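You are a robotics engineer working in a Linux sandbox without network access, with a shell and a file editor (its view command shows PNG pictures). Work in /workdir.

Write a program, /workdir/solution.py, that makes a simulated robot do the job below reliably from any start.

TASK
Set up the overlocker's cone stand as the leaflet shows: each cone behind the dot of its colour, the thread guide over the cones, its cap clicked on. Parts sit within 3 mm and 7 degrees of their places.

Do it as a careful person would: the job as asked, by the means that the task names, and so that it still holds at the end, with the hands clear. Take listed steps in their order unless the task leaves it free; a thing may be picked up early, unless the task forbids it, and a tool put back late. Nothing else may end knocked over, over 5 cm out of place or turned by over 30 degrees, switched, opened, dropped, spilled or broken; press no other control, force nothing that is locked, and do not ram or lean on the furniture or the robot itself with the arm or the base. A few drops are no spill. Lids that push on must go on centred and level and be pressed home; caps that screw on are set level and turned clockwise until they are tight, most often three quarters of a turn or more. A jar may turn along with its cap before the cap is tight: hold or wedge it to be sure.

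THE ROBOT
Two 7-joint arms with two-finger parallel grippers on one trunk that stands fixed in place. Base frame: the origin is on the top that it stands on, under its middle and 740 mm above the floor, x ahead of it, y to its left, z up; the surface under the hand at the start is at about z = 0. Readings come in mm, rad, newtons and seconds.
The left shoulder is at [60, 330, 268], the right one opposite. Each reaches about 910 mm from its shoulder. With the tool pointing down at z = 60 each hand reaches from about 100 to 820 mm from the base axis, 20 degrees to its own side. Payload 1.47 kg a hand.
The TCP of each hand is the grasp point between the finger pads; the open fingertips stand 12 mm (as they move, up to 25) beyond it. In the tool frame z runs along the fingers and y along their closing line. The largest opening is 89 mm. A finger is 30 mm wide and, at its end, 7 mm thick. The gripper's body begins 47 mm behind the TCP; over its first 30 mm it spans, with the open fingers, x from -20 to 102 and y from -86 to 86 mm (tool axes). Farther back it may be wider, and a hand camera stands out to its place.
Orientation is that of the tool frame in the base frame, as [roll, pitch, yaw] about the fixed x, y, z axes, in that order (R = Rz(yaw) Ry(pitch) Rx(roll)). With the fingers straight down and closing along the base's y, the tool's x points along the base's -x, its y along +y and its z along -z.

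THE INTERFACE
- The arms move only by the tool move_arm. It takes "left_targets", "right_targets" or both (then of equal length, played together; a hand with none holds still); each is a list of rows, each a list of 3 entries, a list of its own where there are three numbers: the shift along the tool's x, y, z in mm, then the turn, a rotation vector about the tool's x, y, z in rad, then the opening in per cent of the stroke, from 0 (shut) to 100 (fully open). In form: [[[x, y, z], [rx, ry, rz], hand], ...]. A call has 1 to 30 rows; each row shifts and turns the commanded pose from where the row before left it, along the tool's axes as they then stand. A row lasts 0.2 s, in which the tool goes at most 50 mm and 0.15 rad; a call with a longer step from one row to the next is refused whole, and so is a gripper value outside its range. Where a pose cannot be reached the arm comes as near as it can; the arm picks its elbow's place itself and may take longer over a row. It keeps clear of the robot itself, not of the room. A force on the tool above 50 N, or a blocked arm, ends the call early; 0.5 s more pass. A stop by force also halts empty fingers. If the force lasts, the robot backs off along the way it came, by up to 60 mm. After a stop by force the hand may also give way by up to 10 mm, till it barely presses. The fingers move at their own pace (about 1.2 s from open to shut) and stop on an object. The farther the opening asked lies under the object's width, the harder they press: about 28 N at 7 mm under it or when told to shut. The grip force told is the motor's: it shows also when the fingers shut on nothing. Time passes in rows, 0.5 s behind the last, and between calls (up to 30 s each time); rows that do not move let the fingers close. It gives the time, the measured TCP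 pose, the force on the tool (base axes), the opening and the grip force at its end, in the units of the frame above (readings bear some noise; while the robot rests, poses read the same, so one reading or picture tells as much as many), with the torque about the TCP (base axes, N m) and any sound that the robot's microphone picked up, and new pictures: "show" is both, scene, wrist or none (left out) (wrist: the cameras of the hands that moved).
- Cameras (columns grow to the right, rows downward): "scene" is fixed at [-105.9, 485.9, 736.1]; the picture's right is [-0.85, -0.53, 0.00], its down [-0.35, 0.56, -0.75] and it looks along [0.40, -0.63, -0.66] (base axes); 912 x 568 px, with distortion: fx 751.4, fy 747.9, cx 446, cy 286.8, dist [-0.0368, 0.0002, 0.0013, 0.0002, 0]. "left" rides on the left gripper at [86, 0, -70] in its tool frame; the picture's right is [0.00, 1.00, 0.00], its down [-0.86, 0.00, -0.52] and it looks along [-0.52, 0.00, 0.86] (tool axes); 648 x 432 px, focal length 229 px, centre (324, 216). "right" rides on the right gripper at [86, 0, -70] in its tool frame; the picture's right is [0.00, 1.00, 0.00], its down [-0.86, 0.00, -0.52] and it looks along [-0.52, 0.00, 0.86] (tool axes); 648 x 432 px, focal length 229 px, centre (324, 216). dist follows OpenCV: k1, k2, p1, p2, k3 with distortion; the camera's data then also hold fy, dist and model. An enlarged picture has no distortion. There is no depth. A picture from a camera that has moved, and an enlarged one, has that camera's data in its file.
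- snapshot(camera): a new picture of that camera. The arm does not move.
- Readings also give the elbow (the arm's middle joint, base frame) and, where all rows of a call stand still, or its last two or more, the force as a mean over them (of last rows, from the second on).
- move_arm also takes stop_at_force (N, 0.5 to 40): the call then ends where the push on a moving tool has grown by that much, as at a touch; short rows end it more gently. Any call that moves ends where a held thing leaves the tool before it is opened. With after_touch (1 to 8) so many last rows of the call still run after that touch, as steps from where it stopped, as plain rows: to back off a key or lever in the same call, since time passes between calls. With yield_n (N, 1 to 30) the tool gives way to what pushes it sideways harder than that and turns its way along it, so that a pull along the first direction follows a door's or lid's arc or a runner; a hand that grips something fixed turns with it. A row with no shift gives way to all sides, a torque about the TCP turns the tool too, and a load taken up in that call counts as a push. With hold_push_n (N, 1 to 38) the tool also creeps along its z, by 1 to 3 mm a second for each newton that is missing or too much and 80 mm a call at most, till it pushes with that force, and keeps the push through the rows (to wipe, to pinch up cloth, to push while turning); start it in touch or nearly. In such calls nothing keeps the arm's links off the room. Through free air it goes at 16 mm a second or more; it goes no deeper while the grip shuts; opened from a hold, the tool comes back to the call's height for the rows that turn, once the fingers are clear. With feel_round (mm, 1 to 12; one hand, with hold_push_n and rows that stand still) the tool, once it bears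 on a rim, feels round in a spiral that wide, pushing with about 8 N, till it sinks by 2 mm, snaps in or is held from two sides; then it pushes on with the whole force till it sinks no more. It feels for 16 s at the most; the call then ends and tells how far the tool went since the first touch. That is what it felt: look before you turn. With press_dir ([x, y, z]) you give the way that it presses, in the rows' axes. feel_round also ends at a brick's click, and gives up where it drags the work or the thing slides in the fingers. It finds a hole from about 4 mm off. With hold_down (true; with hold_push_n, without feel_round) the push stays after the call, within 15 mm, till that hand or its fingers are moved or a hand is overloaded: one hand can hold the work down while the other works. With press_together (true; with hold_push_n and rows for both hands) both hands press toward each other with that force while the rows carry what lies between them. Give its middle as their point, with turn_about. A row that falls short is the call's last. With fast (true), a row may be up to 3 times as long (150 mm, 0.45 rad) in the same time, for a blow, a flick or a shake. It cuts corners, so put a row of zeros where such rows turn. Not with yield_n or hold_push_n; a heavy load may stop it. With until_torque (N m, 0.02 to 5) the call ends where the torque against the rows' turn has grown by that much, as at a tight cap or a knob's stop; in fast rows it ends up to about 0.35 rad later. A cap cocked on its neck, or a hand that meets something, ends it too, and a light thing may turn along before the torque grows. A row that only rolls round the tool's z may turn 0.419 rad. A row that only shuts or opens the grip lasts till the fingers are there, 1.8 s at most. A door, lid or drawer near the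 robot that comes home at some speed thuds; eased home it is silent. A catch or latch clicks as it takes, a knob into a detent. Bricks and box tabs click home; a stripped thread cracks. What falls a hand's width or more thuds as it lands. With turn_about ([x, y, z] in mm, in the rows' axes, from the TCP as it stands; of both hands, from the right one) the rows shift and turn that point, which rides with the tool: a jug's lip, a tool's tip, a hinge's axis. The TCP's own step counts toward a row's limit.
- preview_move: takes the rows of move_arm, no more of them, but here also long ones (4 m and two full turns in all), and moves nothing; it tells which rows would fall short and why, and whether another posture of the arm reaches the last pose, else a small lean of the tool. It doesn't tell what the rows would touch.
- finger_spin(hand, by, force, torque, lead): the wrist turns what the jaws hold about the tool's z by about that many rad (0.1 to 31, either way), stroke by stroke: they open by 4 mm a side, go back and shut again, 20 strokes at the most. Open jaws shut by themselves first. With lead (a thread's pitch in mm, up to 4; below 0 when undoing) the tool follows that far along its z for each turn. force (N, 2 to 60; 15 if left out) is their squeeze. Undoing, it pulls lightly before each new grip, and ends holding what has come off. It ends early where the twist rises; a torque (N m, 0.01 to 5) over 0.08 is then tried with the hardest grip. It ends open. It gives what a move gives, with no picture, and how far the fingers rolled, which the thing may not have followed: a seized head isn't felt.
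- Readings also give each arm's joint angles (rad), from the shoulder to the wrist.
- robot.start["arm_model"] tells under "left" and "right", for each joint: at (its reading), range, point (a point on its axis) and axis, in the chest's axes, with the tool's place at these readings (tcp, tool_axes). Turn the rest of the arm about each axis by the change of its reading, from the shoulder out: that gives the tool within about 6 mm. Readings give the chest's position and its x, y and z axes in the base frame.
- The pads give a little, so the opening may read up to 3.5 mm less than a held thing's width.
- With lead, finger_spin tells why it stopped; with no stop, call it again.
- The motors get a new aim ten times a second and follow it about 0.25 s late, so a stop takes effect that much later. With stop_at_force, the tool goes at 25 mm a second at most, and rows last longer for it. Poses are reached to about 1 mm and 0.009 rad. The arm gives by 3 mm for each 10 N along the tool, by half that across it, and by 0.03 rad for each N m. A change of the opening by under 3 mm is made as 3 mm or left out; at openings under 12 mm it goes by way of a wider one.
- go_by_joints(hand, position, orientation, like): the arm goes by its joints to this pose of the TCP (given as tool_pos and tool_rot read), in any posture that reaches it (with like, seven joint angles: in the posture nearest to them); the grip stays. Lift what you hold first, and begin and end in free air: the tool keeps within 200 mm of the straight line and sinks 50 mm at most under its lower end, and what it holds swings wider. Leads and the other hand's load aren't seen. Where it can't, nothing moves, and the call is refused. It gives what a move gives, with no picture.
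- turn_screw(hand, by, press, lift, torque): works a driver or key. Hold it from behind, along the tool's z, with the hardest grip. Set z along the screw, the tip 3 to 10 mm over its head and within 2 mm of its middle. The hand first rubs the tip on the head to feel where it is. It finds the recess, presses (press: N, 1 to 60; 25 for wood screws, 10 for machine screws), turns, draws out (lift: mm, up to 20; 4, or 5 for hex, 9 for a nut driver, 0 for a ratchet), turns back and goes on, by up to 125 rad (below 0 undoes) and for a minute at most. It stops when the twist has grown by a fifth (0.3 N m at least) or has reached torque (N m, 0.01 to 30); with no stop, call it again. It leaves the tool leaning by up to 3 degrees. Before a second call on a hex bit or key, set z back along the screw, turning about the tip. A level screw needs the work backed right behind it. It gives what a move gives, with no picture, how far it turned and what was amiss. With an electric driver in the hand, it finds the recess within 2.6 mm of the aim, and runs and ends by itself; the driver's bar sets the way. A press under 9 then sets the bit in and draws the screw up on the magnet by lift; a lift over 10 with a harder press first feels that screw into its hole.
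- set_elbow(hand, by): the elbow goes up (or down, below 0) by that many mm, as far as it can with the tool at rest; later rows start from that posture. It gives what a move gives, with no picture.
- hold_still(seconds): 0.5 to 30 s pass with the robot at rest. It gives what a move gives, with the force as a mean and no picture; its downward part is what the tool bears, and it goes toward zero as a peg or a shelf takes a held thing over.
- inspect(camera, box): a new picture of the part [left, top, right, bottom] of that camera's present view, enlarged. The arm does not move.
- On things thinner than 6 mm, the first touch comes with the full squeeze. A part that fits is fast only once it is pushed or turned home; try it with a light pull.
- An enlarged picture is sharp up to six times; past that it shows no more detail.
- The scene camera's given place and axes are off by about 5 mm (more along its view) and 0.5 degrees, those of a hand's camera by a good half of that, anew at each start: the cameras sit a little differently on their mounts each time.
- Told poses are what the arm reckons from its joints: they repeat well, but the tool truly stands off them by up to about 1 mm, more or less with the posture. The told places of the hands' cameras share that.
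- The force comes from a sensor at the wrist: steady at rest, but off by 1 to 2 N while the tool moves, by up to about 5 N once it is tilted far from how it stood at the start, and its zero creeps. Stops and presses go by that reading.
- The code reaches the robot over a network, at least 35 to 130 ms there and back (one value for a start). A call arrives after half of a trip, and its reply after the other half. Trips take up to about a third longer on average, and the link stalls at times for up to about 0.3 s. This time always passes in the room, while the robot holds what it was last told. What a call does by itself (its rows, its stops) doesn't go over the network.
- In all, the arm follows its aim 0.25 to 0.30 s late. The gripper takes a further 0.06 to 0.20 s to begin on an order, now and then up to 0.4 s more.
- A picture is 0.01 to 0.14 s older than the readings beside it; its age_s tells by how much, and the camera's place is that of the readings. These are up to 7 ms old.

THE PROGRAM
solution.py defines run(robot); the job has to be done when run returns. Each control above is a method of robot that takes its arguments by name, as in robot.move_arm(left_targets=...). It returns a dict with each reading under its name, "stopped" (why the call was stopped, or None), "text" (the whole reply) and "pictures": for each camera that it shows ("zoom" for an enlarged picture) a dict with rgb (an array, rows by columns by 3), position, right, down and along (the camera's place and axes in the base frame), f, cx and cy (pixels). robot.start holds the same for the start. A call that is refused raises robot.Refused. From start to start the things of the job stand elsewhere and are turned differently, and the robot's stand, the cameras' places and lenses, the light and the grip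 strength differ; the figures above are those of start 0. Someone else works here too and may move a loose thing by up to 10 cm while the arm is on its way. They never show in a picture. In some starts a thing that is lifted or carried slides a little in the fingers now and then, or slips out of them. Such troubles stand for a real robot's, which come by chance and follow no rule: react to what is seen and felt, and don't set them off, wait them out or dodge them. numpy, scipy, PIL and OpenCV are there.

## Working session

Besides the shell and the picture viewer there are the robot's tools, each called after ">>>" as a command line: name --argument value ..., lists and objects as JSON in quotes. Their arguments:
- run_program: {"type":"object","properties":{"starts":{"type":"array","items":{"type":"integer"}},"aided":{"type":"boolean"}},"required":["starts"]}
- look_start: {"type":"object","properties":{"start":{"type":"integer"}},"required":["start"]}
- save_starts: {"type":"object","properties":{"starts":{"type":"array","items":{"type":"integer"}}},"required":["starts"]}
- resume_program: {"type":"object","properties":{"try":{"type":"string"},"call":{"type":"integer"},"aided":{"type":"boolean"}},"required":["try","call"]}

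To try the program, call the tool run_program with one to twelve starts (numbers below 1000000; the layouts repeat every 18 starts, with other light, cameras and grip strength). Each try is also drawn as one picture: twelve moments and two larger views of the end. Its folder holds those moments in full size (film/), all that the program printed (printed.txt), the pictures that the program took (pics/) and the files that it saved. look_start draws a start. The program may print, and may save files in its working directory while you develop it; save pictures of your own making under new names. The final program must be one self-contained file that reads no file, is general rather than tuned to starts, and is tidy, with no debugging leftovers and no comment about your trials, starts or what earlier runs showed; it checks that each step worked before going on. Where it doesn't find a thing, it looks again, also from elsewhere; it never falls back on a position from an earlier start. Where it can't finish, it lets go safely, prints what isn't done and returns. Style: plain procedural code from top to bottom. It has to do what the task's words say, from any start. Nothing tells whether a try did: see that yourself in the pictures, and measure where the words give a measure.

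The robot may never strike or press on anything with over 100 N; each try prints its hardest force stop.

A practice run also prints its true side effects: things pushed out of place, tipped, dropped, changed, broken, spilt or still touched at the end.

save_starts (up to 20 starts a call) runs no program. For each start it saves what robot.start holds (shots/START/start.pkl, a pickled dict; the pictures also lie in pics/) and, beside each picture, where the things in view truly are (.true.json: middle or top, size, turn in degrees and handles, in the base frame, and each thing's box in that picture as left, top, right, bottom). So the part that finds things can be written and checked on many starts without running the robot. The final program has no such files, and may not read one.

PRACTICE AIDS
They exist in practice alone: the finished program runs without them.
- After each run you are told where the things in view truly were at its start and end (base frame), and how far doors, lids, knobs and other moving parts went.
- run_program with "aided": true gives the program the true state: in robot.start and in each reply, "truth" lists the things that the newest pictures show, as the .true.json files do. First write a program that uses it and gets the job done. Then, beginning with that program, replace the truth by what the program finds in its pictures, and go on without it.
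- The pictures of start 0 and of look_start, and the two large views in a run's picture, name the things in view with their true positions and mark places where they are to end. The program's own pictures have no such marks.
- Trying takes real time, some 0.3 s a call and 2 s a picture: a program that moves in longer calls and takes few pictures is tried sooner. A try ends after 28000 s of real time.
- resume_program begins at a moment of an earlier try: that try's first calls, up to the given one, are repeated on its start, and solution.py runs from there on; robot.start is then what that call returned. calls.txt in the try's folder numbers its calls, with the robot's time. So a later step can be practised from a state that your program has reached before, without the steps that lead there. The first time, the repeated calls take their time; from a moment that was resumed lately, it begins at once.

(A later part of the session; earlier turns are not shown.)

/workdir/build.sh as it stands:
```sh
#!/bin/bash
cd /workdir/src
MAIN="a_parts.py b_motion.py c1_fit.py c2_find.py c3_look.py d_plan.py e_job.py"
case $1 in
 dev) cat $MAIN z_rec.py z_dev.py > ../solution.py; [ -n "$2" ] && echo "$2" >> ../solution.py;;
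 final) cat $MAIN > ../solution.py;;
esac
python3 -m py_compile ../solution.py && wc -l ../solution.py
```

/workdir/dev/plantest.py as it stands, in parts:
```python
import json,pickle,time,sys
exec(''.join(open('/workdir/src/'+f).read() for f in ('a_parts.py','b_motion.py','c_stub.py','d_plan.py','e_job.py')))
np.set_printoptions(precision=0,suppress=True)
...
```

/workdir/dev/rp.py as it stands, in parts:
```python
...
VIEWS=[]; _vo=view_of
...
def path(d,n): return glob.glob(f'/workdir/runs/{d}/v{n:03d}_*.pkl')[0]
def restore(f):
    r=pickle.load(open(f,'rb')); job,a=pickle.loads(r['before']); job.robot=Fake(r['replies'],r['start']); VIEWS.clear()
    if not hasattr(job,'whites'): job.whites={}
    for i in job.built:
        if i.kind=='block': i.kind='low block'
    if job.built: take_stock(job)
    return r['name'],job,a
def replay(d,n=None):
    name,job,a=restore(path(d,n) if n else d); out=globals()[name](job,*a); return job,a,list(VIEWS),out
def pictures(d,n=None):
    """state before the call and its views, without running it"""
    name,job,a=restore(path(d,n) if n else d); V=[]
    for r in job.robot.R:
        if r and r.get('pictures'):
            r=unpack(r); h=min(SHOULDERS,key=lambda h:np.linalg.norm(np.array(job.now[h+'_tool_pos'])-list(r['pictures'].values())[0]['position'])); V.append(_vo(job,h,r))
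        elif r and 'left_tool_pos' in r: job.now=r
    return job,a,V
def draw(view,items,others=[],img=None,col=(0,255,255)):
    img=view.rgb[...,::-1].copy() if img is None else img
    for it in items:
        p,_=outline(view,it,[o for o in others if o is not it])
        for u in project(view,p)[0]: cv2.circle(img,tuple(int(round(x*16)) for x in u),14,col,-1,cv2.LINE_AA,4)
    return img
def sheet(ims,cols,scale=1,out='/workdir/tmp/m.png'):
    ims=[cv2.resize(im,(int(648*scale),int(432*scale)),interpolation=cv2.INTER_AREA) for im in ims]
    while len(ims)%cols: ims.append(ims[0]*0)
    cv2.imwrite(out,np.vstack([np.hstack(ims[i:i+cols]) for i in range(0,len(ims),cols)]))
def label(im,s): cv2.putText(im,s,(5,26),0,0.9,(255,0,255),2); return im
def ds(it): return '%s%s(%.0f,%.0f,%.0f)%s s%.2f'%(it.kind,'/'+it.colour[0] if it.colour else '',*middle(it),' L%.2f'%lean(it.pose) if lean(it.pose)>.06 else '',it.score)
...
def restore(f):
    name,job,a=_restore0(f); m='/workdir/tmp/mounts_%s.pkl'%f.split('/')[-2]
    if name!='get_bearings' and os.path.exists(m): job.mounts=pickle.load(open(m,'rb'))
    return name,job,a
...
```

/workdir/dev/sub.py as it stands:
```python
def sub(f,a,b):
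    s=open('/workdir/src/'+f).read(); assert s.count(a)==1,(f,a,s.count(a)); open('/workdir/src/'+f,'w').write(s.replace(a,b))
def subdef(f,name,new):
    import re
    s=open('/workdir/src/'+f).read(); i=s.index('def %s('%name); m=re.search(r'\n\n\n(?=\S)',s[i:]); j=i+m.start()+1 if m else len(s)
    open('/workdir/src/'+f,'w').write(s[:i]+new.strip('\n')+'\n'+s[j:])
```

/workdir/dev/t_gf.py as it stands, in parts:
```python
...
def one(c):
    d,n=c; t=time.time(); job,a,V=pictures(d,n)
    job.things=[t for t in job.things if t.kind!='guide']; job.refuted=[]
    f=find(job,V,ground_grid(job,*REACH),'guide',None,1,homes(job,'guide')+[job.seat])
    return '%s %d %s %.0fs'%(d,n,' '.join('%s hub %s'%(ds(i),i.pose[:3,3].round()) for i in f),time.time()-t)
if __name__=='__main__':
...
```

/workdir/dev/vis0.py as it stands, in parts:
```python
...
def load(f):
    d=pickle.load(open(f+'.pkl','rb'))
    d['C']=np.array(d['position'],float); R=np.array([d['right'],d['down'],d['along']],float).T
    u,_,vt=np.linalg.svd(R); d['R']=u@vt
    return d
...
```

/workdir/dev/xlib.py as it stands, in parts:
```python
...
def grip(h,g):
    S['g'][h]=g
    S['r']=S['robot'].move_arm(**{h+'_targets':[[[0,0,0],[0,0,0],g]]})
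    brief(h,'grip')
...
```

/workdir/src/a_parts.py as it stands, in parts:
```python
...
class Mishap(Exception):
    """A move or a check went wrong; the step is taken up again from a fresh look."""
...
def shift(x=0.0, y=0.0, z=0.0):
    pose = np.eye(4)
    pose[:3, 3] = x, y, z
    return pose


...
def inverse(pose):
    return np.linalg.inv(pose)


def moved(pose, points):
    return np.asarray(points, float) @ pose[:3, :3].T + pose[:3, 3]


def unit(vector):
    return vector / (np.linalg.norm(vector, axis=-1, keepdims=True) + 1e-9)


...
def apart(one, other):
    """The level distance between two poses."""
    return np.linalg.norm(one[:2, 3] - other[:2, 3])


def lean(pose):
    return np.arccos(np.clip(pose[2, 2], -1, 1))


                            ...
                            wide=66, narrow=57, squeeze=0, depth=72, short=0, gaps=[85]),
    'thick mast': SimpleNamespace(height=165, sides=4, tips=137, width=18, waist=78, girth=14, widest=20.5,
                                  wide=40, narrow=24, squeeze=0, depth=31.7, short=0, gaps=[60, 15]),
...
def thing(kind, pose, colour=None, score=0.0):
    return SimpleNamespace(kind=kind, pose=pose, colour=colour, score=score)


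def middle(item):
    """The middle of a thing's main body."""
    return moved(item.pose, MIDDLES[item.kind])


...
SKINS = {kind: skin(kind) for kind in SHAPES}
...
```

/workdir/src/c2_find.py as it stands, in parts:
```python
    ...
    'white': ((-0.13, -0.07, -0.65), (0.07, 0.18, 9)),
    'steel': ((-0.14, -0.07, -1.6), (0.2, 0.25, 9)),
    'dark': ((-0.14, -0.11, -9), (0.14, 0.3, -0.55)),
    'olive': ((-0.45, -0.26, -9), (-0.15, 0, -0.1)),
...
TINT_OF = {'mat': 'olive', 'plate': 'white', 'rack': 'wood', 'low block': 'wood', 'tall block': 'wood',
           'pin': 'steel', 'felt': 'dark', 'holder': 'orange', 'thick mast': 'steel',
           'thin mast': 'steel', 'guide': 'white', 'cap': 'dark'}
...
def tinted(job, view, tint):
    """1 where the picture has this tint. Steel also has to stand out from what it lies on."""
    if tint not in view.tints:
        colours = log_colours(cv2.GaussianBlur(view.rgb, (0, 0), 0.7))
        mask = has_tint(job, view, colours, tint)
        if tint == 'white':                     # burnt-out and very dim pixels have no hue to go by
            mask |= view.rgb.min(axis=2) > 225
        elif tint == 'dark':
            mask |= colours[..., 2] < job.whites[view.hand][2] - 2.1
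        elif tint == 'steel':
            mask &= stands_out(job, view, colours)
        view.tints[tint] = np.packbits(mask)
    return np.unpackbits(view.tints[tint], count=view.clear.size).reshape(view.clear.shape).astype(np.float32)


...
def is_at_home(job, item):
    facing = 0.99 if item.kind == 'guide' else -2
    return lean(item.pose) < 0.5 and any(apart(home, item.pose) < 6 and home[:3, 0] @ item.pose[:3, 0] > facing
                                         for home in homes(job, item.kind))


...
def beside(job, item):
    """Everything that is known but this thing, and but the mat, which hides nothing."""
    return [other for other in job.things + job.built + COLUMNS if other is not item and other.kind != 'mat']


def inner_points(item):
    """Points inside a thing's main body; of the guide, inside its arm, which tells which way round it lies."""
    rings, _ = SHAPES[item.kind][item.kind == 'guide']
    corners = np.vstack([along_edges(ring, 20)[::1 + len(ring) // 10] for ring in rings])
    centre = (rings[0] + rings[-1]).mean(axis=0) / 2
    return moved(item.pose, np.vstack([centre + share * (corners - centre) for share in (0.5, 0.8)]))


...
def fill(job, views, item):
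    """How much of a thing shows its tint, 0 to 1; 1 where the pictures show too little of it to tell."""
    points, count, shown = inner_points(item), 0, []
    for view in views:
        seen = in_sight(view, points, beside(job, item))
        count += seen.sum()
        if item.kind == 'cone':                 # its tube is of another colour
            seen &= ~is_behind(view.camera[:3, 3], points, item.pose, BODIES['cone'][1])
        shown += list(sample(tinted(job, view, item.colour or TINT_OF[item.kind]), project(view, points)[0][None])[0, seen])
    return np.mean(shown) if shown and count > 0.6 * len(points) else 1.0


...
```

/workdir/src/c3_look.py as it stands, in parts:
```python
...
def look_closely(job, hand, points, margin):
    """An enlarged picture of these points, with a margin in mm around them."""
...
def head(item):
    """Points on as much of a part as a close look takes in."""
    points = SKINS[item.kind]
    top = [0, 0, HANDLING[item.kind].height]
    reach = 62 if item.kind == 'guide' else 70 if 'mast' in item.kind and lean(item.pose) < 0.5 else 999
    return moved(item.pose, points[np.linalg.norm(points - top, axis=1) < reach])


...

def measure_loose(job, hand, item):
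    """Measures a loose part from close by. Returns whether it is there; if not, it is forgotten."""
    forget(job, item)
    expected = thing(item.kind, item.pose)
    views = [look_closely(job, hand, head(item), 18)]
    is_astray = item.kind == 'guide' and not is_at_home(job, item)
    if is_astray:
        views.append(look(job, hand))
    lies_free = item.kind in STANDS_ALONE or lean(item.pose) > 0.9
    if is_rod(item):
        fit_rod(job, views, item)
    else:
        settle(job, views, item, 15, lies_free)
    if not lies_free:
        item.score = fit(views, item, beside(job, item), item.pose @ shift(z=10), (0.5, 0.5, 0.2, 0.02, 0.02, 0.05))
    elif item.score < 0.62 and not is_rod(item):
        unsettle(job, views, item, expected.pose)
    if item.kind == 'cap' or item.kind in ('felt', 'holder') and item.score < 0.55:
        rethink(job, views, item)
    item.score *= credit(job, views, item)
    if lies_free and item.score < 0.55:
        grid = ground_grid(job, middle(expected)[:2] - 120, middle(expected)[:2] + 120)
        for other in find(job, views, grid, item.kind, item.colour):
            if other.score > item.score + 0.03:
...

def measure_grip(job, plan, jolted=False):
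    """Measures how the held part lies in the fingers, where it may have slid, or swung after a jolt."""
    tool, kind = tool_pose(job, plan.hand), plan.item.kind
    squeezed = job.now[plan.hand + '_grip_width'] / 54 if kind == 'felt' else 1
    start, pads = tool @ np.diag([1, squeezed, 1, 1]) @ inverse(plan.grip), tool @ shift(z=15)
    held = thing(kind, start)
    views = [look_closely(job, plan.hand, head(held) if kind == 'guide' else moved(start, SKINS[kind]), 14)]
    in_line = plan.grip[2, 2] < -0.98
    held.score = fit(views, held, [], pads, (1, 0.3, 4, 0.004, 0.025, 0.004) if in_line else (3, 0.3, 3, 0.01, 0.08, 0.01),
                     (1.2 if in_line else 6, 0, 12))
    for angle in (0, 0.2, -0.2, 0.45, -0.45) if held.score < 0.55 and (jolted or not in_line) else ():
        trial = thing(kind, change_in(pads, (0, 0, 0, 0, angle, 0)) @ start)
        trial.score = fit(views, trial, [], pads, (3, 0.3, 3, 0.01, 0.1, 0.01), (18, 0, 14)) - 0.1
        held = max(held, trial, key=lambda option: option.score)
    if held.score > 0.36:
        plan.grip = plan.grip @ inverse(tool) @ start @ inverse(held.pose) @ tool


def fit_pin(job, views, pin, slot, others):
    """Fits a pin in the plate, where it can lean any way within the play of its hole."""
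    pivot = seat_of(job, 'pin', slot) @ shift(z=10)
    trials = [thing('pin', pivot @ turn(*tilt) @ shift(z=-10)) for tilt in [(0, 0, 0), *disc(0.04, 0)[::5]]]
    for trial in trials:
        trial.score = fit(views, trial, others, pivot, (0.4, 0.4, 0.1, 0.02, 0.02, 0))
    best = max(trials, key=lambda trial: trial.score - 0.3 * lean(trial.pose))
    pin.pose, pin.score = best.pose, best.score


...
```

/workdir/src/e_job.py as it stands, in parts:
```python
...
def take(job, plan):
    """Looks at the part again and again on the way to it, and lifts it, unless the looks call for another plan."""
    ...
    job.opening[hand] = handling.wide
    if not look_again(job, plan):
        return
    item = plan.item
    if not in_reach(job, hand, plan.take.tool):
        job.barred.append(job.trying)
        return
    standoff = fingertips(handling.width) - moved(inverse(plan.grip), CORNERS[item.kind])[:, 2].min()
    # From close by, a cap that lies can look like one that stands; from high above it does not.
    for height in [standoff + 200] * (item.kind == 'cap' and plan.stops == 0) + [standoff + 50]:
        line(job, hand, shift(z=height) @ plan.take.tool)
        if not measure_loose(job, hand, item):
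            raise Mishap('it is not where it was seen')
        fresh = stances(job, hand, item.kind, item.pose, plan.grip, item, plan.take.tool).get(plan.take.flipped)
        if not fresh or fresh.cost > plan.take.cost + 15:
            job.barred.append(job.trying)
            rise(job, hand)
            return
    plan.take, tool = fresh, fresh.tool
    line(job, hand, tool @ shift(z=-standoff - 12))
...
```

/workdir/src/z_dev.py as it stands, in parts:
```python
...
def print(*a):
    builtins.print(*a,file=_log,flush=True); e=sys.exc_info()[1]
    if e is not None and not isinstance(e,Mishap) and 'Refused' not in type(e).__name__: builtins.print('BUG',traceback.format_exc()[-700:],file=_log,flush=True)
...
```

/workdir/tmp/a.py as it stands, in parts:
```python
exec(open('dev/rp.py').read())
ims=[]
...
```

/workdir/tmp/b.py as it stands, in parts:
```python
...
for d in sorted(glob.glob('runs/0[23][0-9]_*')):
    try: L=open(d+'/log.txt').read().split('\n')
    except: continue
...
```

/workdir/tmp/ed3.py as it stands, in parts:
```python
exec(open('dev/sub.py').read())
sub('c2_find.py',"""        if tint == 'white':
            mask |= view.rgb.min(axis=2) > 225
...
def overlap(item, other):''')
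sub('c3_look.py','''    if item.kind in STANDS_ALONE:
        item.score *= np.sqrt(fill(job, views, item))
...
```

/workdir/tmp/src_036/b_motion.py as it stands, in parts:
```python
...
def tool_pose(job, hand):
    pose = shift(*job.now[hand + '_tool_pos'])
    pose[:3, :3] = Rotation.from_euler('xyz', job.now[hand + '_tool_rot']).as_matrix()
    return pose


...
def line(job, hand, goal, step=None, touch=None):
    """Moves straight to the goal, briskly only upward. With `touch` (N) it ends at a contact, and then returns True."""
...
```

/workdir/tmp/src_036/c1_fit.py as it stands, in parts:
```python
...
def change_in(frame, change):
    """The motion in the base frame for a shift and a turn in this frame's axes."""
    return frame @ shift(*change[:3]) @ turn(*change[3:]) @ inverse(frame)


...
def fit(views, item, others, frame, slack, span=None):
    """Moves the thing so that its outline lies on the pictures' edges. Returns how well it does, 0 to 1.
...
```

View /workdir/tmp/m.png

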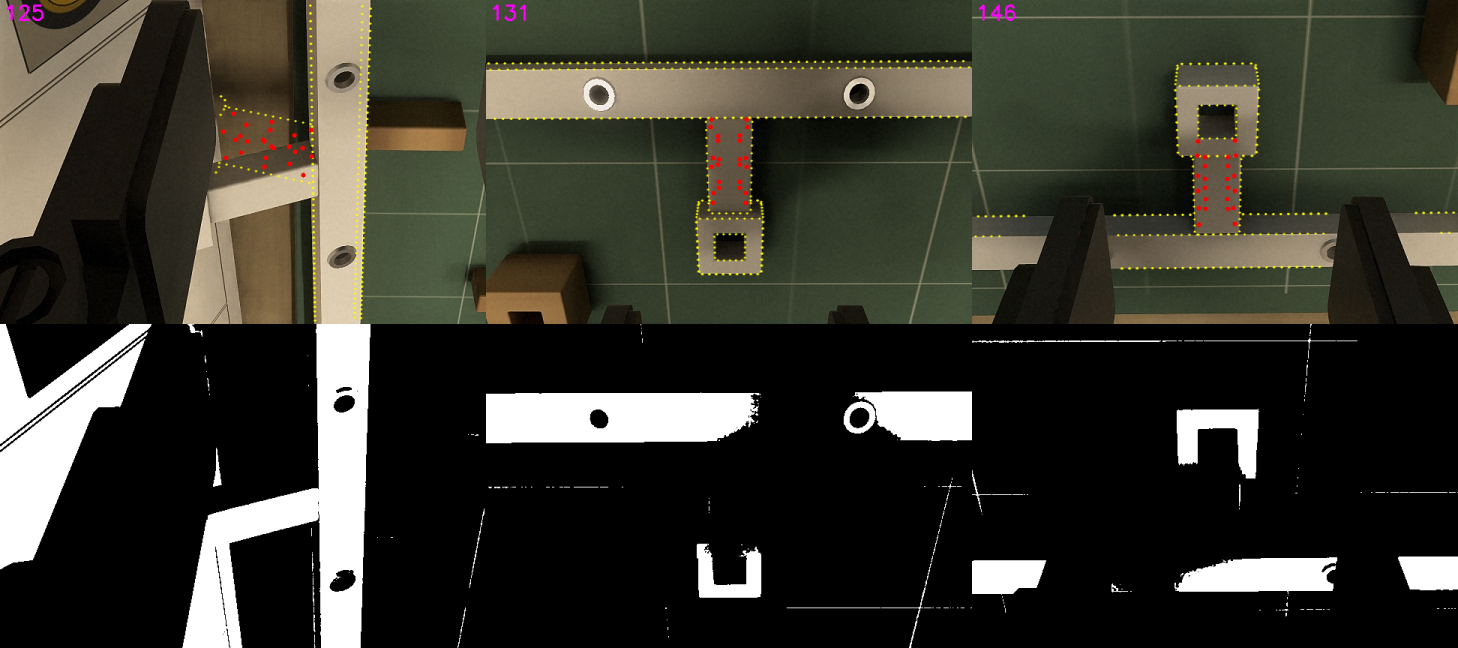

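```bash
cd /workdir; export OMP_NUM_THREADS=1 OPENBLAS_NUM_THREADS=1; rm -rf tmp/src_038; cp -r src tmp/src_038; cat > tmp/e.py <<'E'
exec(open('dev/sub.py').read())
sub('c2_find.py',"""    'steel': ((-0.14, -0.07, -1.6), (0.2, 0.25, 9)),
""","""    'shaded white': ((-0.13, -0.11, -1.5), (0.08, 0.25, 9)),
    'steel': ((-0.14, -0.07, -1.6), (0.2, 0.25, 9)),
""")
sub('c2_find.py',"""    points, count, shown = inner_points(item), 0, []
""","""    points, count, shown = inner_points(item), 0, []
    tint = 'shaded white' if item.kind == 'guide' else item.colour or TINT_OF[item.kind]
""")
sub('c2_find.py',"tinted(job, view, item.colour or TINT_OF[item.kind]), project","tinted(job, view, tint), project")
sub('c2_find.py',"        if tint == 'white':                     # burnt","        if 'white' in tint:                     # burnt")
sub('e_job.py',"""    for height in [standoff + 200] * (item.kind == 'cap' and plan.stops == 0) + [standoff + 50]:
        line(job, hand, shift(z=height) @ plan.take.tool)
""","""    for height in (200, 50) if item.kind == 'cap' and plan.put else (50,):
        if line(job, hand, shift(z=standoff + height) @ plan.take.tool, **caution):
            raise Mishap('the hand met something on the way down')
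""")
sub('e_job.py',"""    # From close by, a cap""","""    caution = {'step': 5, 'touch': 6} if lean(item.pose) > 0.3 else {}
    # From close by, a cap""")
E
python3 tmp/e.py; grep -n "'white' in tint" src/c2_find.py
cat > dev/t_grip.py <<'E'
"""perturb the prior of recorded in-hand looks; error of the foot against the unperturbed old result"""
exec(open('dev/rp.py').read())
import collections,random
new=measure_grip
src=open('/workdir/tmp/src_038/c3_look.py').read(); exec(src[src.index('def measure_grip'):src.index('def fit_pin')].replace('def measure_grip','def old'))
kinds=sys.argv[1].split(','); N=int(sys.argv[2]); F=sorted(glob.glob('/workdir/runs/03[4568]_*/v*_measure_grip.pkl')); random.Random(1).shuffle(F)
cnt=collections.Counter(); E=collections.defaultdict(list)
P={'0':(0,0,0),'x+':(5,0,0),'x-':(-5,0,0),'z10':(0,0,10),'z20':(0,0,20),'y':(0,2.3,0)}
idx=pickle.load(open('/workdir/tmp/gidx.pkl','rb')) if os.path.exists('/workdir/tmp/gidx.pkl') else {}
for f in F:
    if f not in idx:
        name,job,a=restore(f); idx[f]=(a[0].item.kind,a[0].grip[2,2]<-.98 and not(len(a)>1 and a[1]))
    kind,ok=idx[f]
    if kind not in kinds or cnt[kind]>=N or not ok or '038_start173' in f or ('thick' in kind and ('038_start14' in f or '038_start178' in f)): continue
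    cnt[kind]+=1
    name,job,a=restore(f); old(job,*a); ref=inverse(a[0].grip); 
    for k,p in P.items():
        if k=='z20' and kind in('felt','guide','cap'): continue
        for nm,fn in (('old',old),('new',new))[len(sys.argv)>3:]:
            name,job,a=restore(f); a[0].grip=a[0].grip@shift(*p); fn(job,*a); r=inverse(a[0].grip)
            e=np.linalg.norm((r-ref)[:2,3]); E[kind,k,nm].append(e)
            if nm=='new' and k=='0' and e>1: print(f[14:],kind,(r-ref)[:3,3])
pickle.dump(idx,open('/workdir/tmp/gidx.pkl','wb'))
for kind in kinds:
    for nm in('old','new'): print(kind,nm,' '.join('%s: %.1f/%d'%(k,np.median(E[kind,k,nm]),np.sum(np.array(E[kind,k,nm])>2)) for k in P if E[kind,k,nm]),'of',cnt[kind])
E
cat > tmp/e.py <<'E'
exec(open('dev/sub.py').read())
subdef('c3_look.py','measure_grip','''def measure_grip(job, plan, jolted=False):
    """Measures how the held part lies in the fingers, where it may have slid, or swung after a jolt."""
    tool, kind = tool_pose(job, plan.hand), plan.item.kind
    squeezed = job.now[plan.hand + '_grip_width'] / 54 if kind == 'felt' else 1
    start, pads = tool @ np.diag([1, squeezed, 1, 1]) @ inverse(plan.grip), tool @ shift(z=15)
    points = head(thing(kind, start)) if kind == 'guide' else moved(start, SKINS[kind])
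    views = [look_closely(job, plan.hand, points, 14)]
    in_line = plan.grip[2, 2] < -0.98
    slack = (1, 1, 4, 0.006, 0.025, 0.004) if in_line else (3, 1, 3, 0.01, 0.08, 0.01)

    def trial(handicap, span, x=0, y=0, z=0, swing=0):
        held = thing(kind, change_in(pads, (x, y, z, 0, swing, 0)) @ start)
        held.score = fit(views, held, [], pads, slack, span) - handicap
        return held

    trials = [trial(0, (1.2 if in_line else 6, 0, 12))]
    if trials[0].score < 0.62:
        trials += [trial(0.04, (1.2, 2.4, 9), x=x, z=z) for x, z in ((0, 4), (0, 19), (5, 2), (-5, 2))]
    if max(held.score for held in trials) < 0.55 and (jolted or not in_line):
        trials += [trial(0.1 + 0.05 * in_line, (18, 0, 14), swing=swing) for swing in (0, 0.2, -0.2, 0.45, -0.45)]
    held = max(trials, key=lambda held: held.score)
    if held.score > 0.36:
        plan.grip = plan.grip @ inverse(tool) @ start @ inverse(held.pose) @ tool
''')
E
python3 tmp/e.py; time python3 dev/t_grip.py 'pin,thick mast,thin mast' 24
```

```text
70:        if 'white' in tint:                     # burnt-out and very dim pixels have no hue to go by
038_start3/v009_measure_grip.pkl pin [-1.3  0.1  2.3]
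036_start181/v019_measure_grip.pkl pin [-0.   1.1  0.1]
pin old 0: 0.0/0 x+: 3.0/13 x-: 5.2/19 z10: 0.3/0 z20: 1.0/2 y: 2.6/21 of 24
pin new 0: 0.0/0 x+: 1.0/6 x-: 0.4/1 z10: 0.3/0 z20: 0.1/0 y: 0.3/6 of 24
thick mast old 0: 0.0/0 x+: 0.6/5 x-: 4.0/18 z10: 0.1/3 z20: 2.8/17 y: 2.5/16 of 24
thick mast new 0: 0.0/0 x+: 0.5/4 x-: 0.4/8 z10: 0.2/3 z20: 0.1/0 y: 0.1/0 of 24
thin mast old 0: 0.0/0 x+: 0.9/0 x-: 1.4/5 z10: 0.3/0 z20: 0.8/2 y: 2.5/21 of 24
thin mast new 0: 0.0/0 x+: 0.9/0 x-: 1.0/0 z10: 0.3/0 z20: 0.1/0 y: 0.4/0 of 24
real	1m49.299s
user	1m41.437s
sys	0m5.579s
```

```bash
cd /workdir; export OMP_NUM_THREADS=1 OPENBLAS_NUM_THREADS=1; cat > tmp/e.py <<'E'
exec(open('dev/sub.py').read())
sub('c3_look.py',"""    if trials[0].score < 0.62:
        trials += [trial(0.04, (1.2, 2.4, 9), x=x, z=z) for x, z in ((0, 4), (0, 19), (5, 2), (-5, 2))]
""","""    trials += [trial(0.03, (1.2, 2.4, 7), x=x, z=z) for x, z in ((0, 2), (0, 12), (0, 22), (5, 2), (-5, 2))]
""")
sub('c3_look.py',"def trial(handicap, span, x=0, y=0, z=0, swing=0):","def trial(handicap, span, x=0, z=0, swing=0):")
sub('c3_look.py',"(x, y, z, 0, swing, 0)","(x, 0, z, 0, swing, 0)")
E
python3 tmp/e.py; time python3 dev/t_grip.py 'pin,thick mast,thin mast' 24 n;  time python3 dev/t_grip.py 'felt,holder,cone,guide,cap' 12 n
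```

```text
038_start3/v009_measure_grip.pkl pin [-1.3  0.1  2.3]
036_start181/v019_measure_grip.pkl pin [-0.   1.1  0.1]
pin old  of 24
pin new 0: 0.0/0 x+: 0.8/4 x-: 0.3/0 z10: 0.3/0 z20: 0.3/0 y: 0.3/6 of 24
thick mast old  of 24
thick mast new 0: 0.0/0 x+: 0.2/2 x-: 0.2/0 z10: 0.1/1 z20: 0.2/1 y: 0.1/1 of 24
thin mast old  of 24
thin mast new 0: 0.0/0 x+: 0.7/0 x-: 0.3/0 z10: 0.3/0 z20: 0.2/0 y: 0.3/0 of 24
036_start181/v123_measure_grip.pkl guide [-2.8  0.1  1.9]
felt old  of 12
felt new 0: 0.0/0 x+: 0.4/0 x-: 0.0/0 z10: 0.0/0 y: 0.2/0 of 12
holder old  of 12
holder new 0: 0.1/0 x+: 0.3/0 x-: 0.2/0 z10: 0.2/0 z20: 0.1/0 y: 0.2/0 of 12
cone old  of 12
cone new 0: 0.0/0 x+: 0.0/0 x-: 0.0/0 z10: 0.0/0 z20: 0.0/0 y: 0.0/0 of 12
guide old  of 12
guide new 0: 0.1/1 x+: 1.6/2 x-: 0.3/0 z10: 0.3/0 y: 0.2/1 of 12
cap old  of 12
cap new 0: 0.1/0 x+: 0.4/0 x-: 0.1/0 z10: 0.2/0 y: 0.3/0 of 12
real	1m51.969s
user	1m48.802s
sys	0m2.608s

real	1m42.563s
user	1m39.940s
sys	0m2.263s
```

```bash
cd /workdir; export OMP_NUM_THREADS=1 OPENBLAS_NUM_THREADS=1; cat > tmp/a.py <<'E'
exec(open('dev/rp.py').read())
new=measure_grip
src=open('/workdir/tmp/src_038/c3_look.py').read(); exec(src[src.index('def measure_grip'):src.index('def fit_pin')].replace('def measure_grip','def old'))
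ims=[]; f0=fit; S=[]
def fit(*a): s=f0(*a); S.append(round(float(s),2)); return s
for d,n in (('036_start181',123),('038_start3',9),('038_start173',9),('038_start14',104),('038_start178',92)):
  for fn in (old,new)[n in(104,92):]:
    S.clear(); name,job,a=restore(path(d,n)); g=a[0].grip; fn(job,*a); plan=a[0]
    held=thing(plan.item.kind,tool_pose(job,plan.hand)@inverse(plan.grip)); print(d,n,S,(inverse(plan.grip)-inverse(g))[:3,3])
    ims.append(label(draw(VIEWS[0],[held]),'%s %d %s'%(d[4:],n,fn.__name__[:3])))
sheet(ims,4,.62)
E
python3 tmp/a.py
```

```text
036_start181 123 [0.59] [-1.6  0.4  1.6]
036_start181 123 [0.59, 0.59, 0.25, 0.19, 0.52, 0.68] [-4.4  0.6  3.6]
038_start3 9 [0.47] [-1.3  0.  -0.5]
038_start3 9 [0.5, 0.61, 0.26, 0.29, 0.48, 0.61] [-2.6  0.1  1.9]
038_start173 9 [0.42] [-0.5  0.   2.7]
038_start173 9 [0.46, 0.45, 0.42, 0.38, 0.65, 0.43] [5.2 0.7 1.5]
038_start14 104 [0.67, 0.68, 0.59, 0.48, 0.52, 0.67] [-1.1 -2.   3.9]
038_start178 92 [0.44, 0.43, 0.72, 0.73, 0.41, 0.41] [-1.6  0.8 23.2]
```

View /workdir/tmp/m.png

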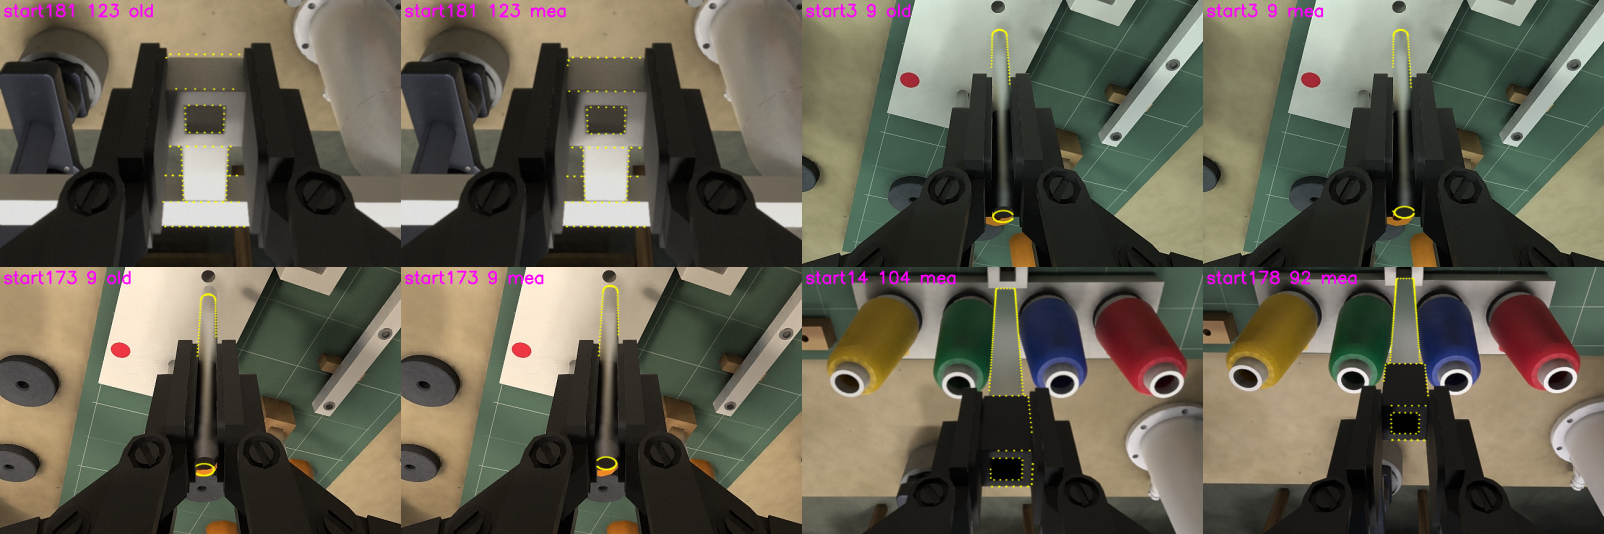

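```bash
cd /workdir; export OMP_NUM_THREADS=1 OPENBLAS_NUM_THREADS=1; cat > tmp/e.py <<'E'
exec(open('dev/sub.py').read())
sub('c3_look.py',"""    if not lies_free:
        item.score = fit(views, item, beside(job, item), item.pose @ shift(z=10), (0.5, 0.5, 0.2, 0.02, 0.02, 0.05))
""","""    if not lies_free:
        fit_upright(job, views, item)
""")
sub('c3_look.py',"""def measure_loose(job, hand, item):""",'''def fit_upright(job, views, rod):
    """Fits a standing pin or mast from a few places along the line of sight, as a hole behind it can pass for its top."""
    ahead = unit((middle(rod) - views[0].camera[:3, 3]) * [1, 1, 0])
    trials = [thing(rod.kind, shift(*size * ahead) @ rod.pose) for size in (0, -3, 3, -6, 6)]
    for trial in trials:
        slack = (0.5, 0.5, 0.2, 0.02, 0.02, 0.05)
        trial.score = fit(views, trial, beside(job, rod), trial.pose @ shift(z=10), slack) - 0.03 * (trial is not trials[0])
    best = max(trials, key=lambda trial: trial.score)
    rod.pose, rod.score = best.pose, best.score


def measure_loose(job, hand, item):''')
sub('c2_find.py',"apart(home, item.pose) < 6 and home","apart(home, item.pose) < 8 and home")
sub('a_parts.py',"sides=4, tips=137,","sides=4, tips=127,")
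E
python3 tmp/e.py; cat > tmp/a.py <<'E'
exec(open('dev/rp.py').read())
import re
new=fit_upright
def old(job,views,item): item.score = fit(views, item, beside(job, item), item.pose @ shift(z=10), (0.5, 0.5, 0.2, 0.02, 0.02, 0.05))
n=0; S=[]
for d in sorted(glob.glob('runs/03[4568]_*')):
    for m in re.finditer(r'v(\d+) measure_loose \[\d+s\] (pin|thick mast|thin mast)\([^)]*\) s.*True',open(d+'/log.txt').read()):
        R=[]
        for fit_upright in (old,new):
            job,a,V,out=replay(d[5:],int(m.group(1))); R.append(a[1])
        n+=1; S.append(R[1].score); e=moved(R[1].pose,[0,0,80])-moved(R[0].pose,[0,0,80])
        if np.linalg.norm(e)>.8: print(d,m.group(1),ds(R[0]),ds(R[1]),e)
print(n,np.sort(S)[:12]*100)
E
time python3 tmp/a.py
```

```text
runs/036_start173 008 pin(232,426,59) s0.67 pin(232,421,59) s0.74 [ 0.1 -4.8 -0. ]
runs/038_start173 008 pin(232,426,59) s0.66 pin(232,421,59) s0.74 [ 0.3 -4.8 -0. ]
189 [60.8 61.2 62.  62.9 63.8 64.2 64.3 64.4 64.9 65.3 65.5 65.7]
real	1m14.861s
user	1m13.521s
sys	0m0.582s
```

```bash
cd /workdir; export OMP_NUM_THREADS=1 OPENBLAS_NUM_THREADS=1; cat > tmp/a.py <<'E'
exec(open('dev/rp.py').read())
import re
ims=[]
for s in (0,3,6,9,13):
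    d='038_start%d'%s; t=open('runs/'+d+'/log.txt').read(); n=int(re.findall(r'v(\d+) sits \[\d+s\] guide',t)[-1])
    job,a,V=pictures(d,n); ims.append(label(V[0].rgb[...,::-1].copy(),d)); print(d,[l[:60] for l in t.split('\n') if 'take guide' in l and 'L3' in l])
sheet(ims,3,.6)
for n in (125,131,134,143,146):
    try: job,a,V,out=replay('038_start0',n); print(ds(a[1]),out)
    except Exception as e: print(n,e)
E
python3 tmp/a.py
```

```text
038_start0 [' take guide(379,-343,16) L3.12 s0.53 right cost 142 flip Fal']
038_start3 []
038_start6 []
038_start9 []
038_start13 []
guide(406,-166,24) L3.04 s0.00 False
guide(382,-425,15) s0.74 True
guide(382,-425,14) s0.77 True
guide(382,-425,15) s0.73 True
guide(382,-425,14) s0.78 True
```

View /workdir/tmp/m.png

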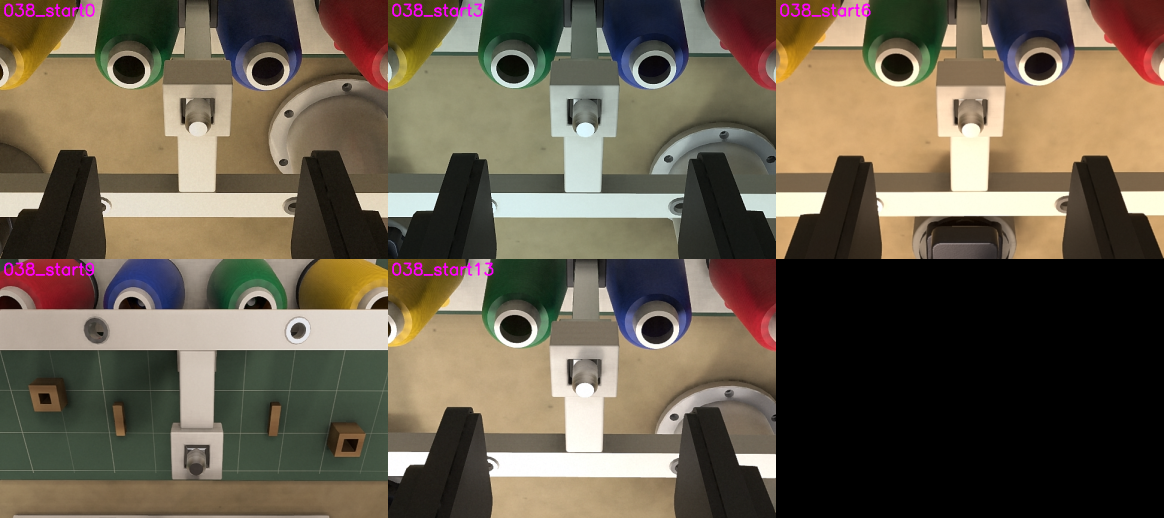

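```bash
cd /workdir
./build.sh dev; du -sh runs; df -h /workdir | tail -1
```

```text
2128 ../solution.py
18G	runs
/dev/vda        252G   21G   61G  26% /
```

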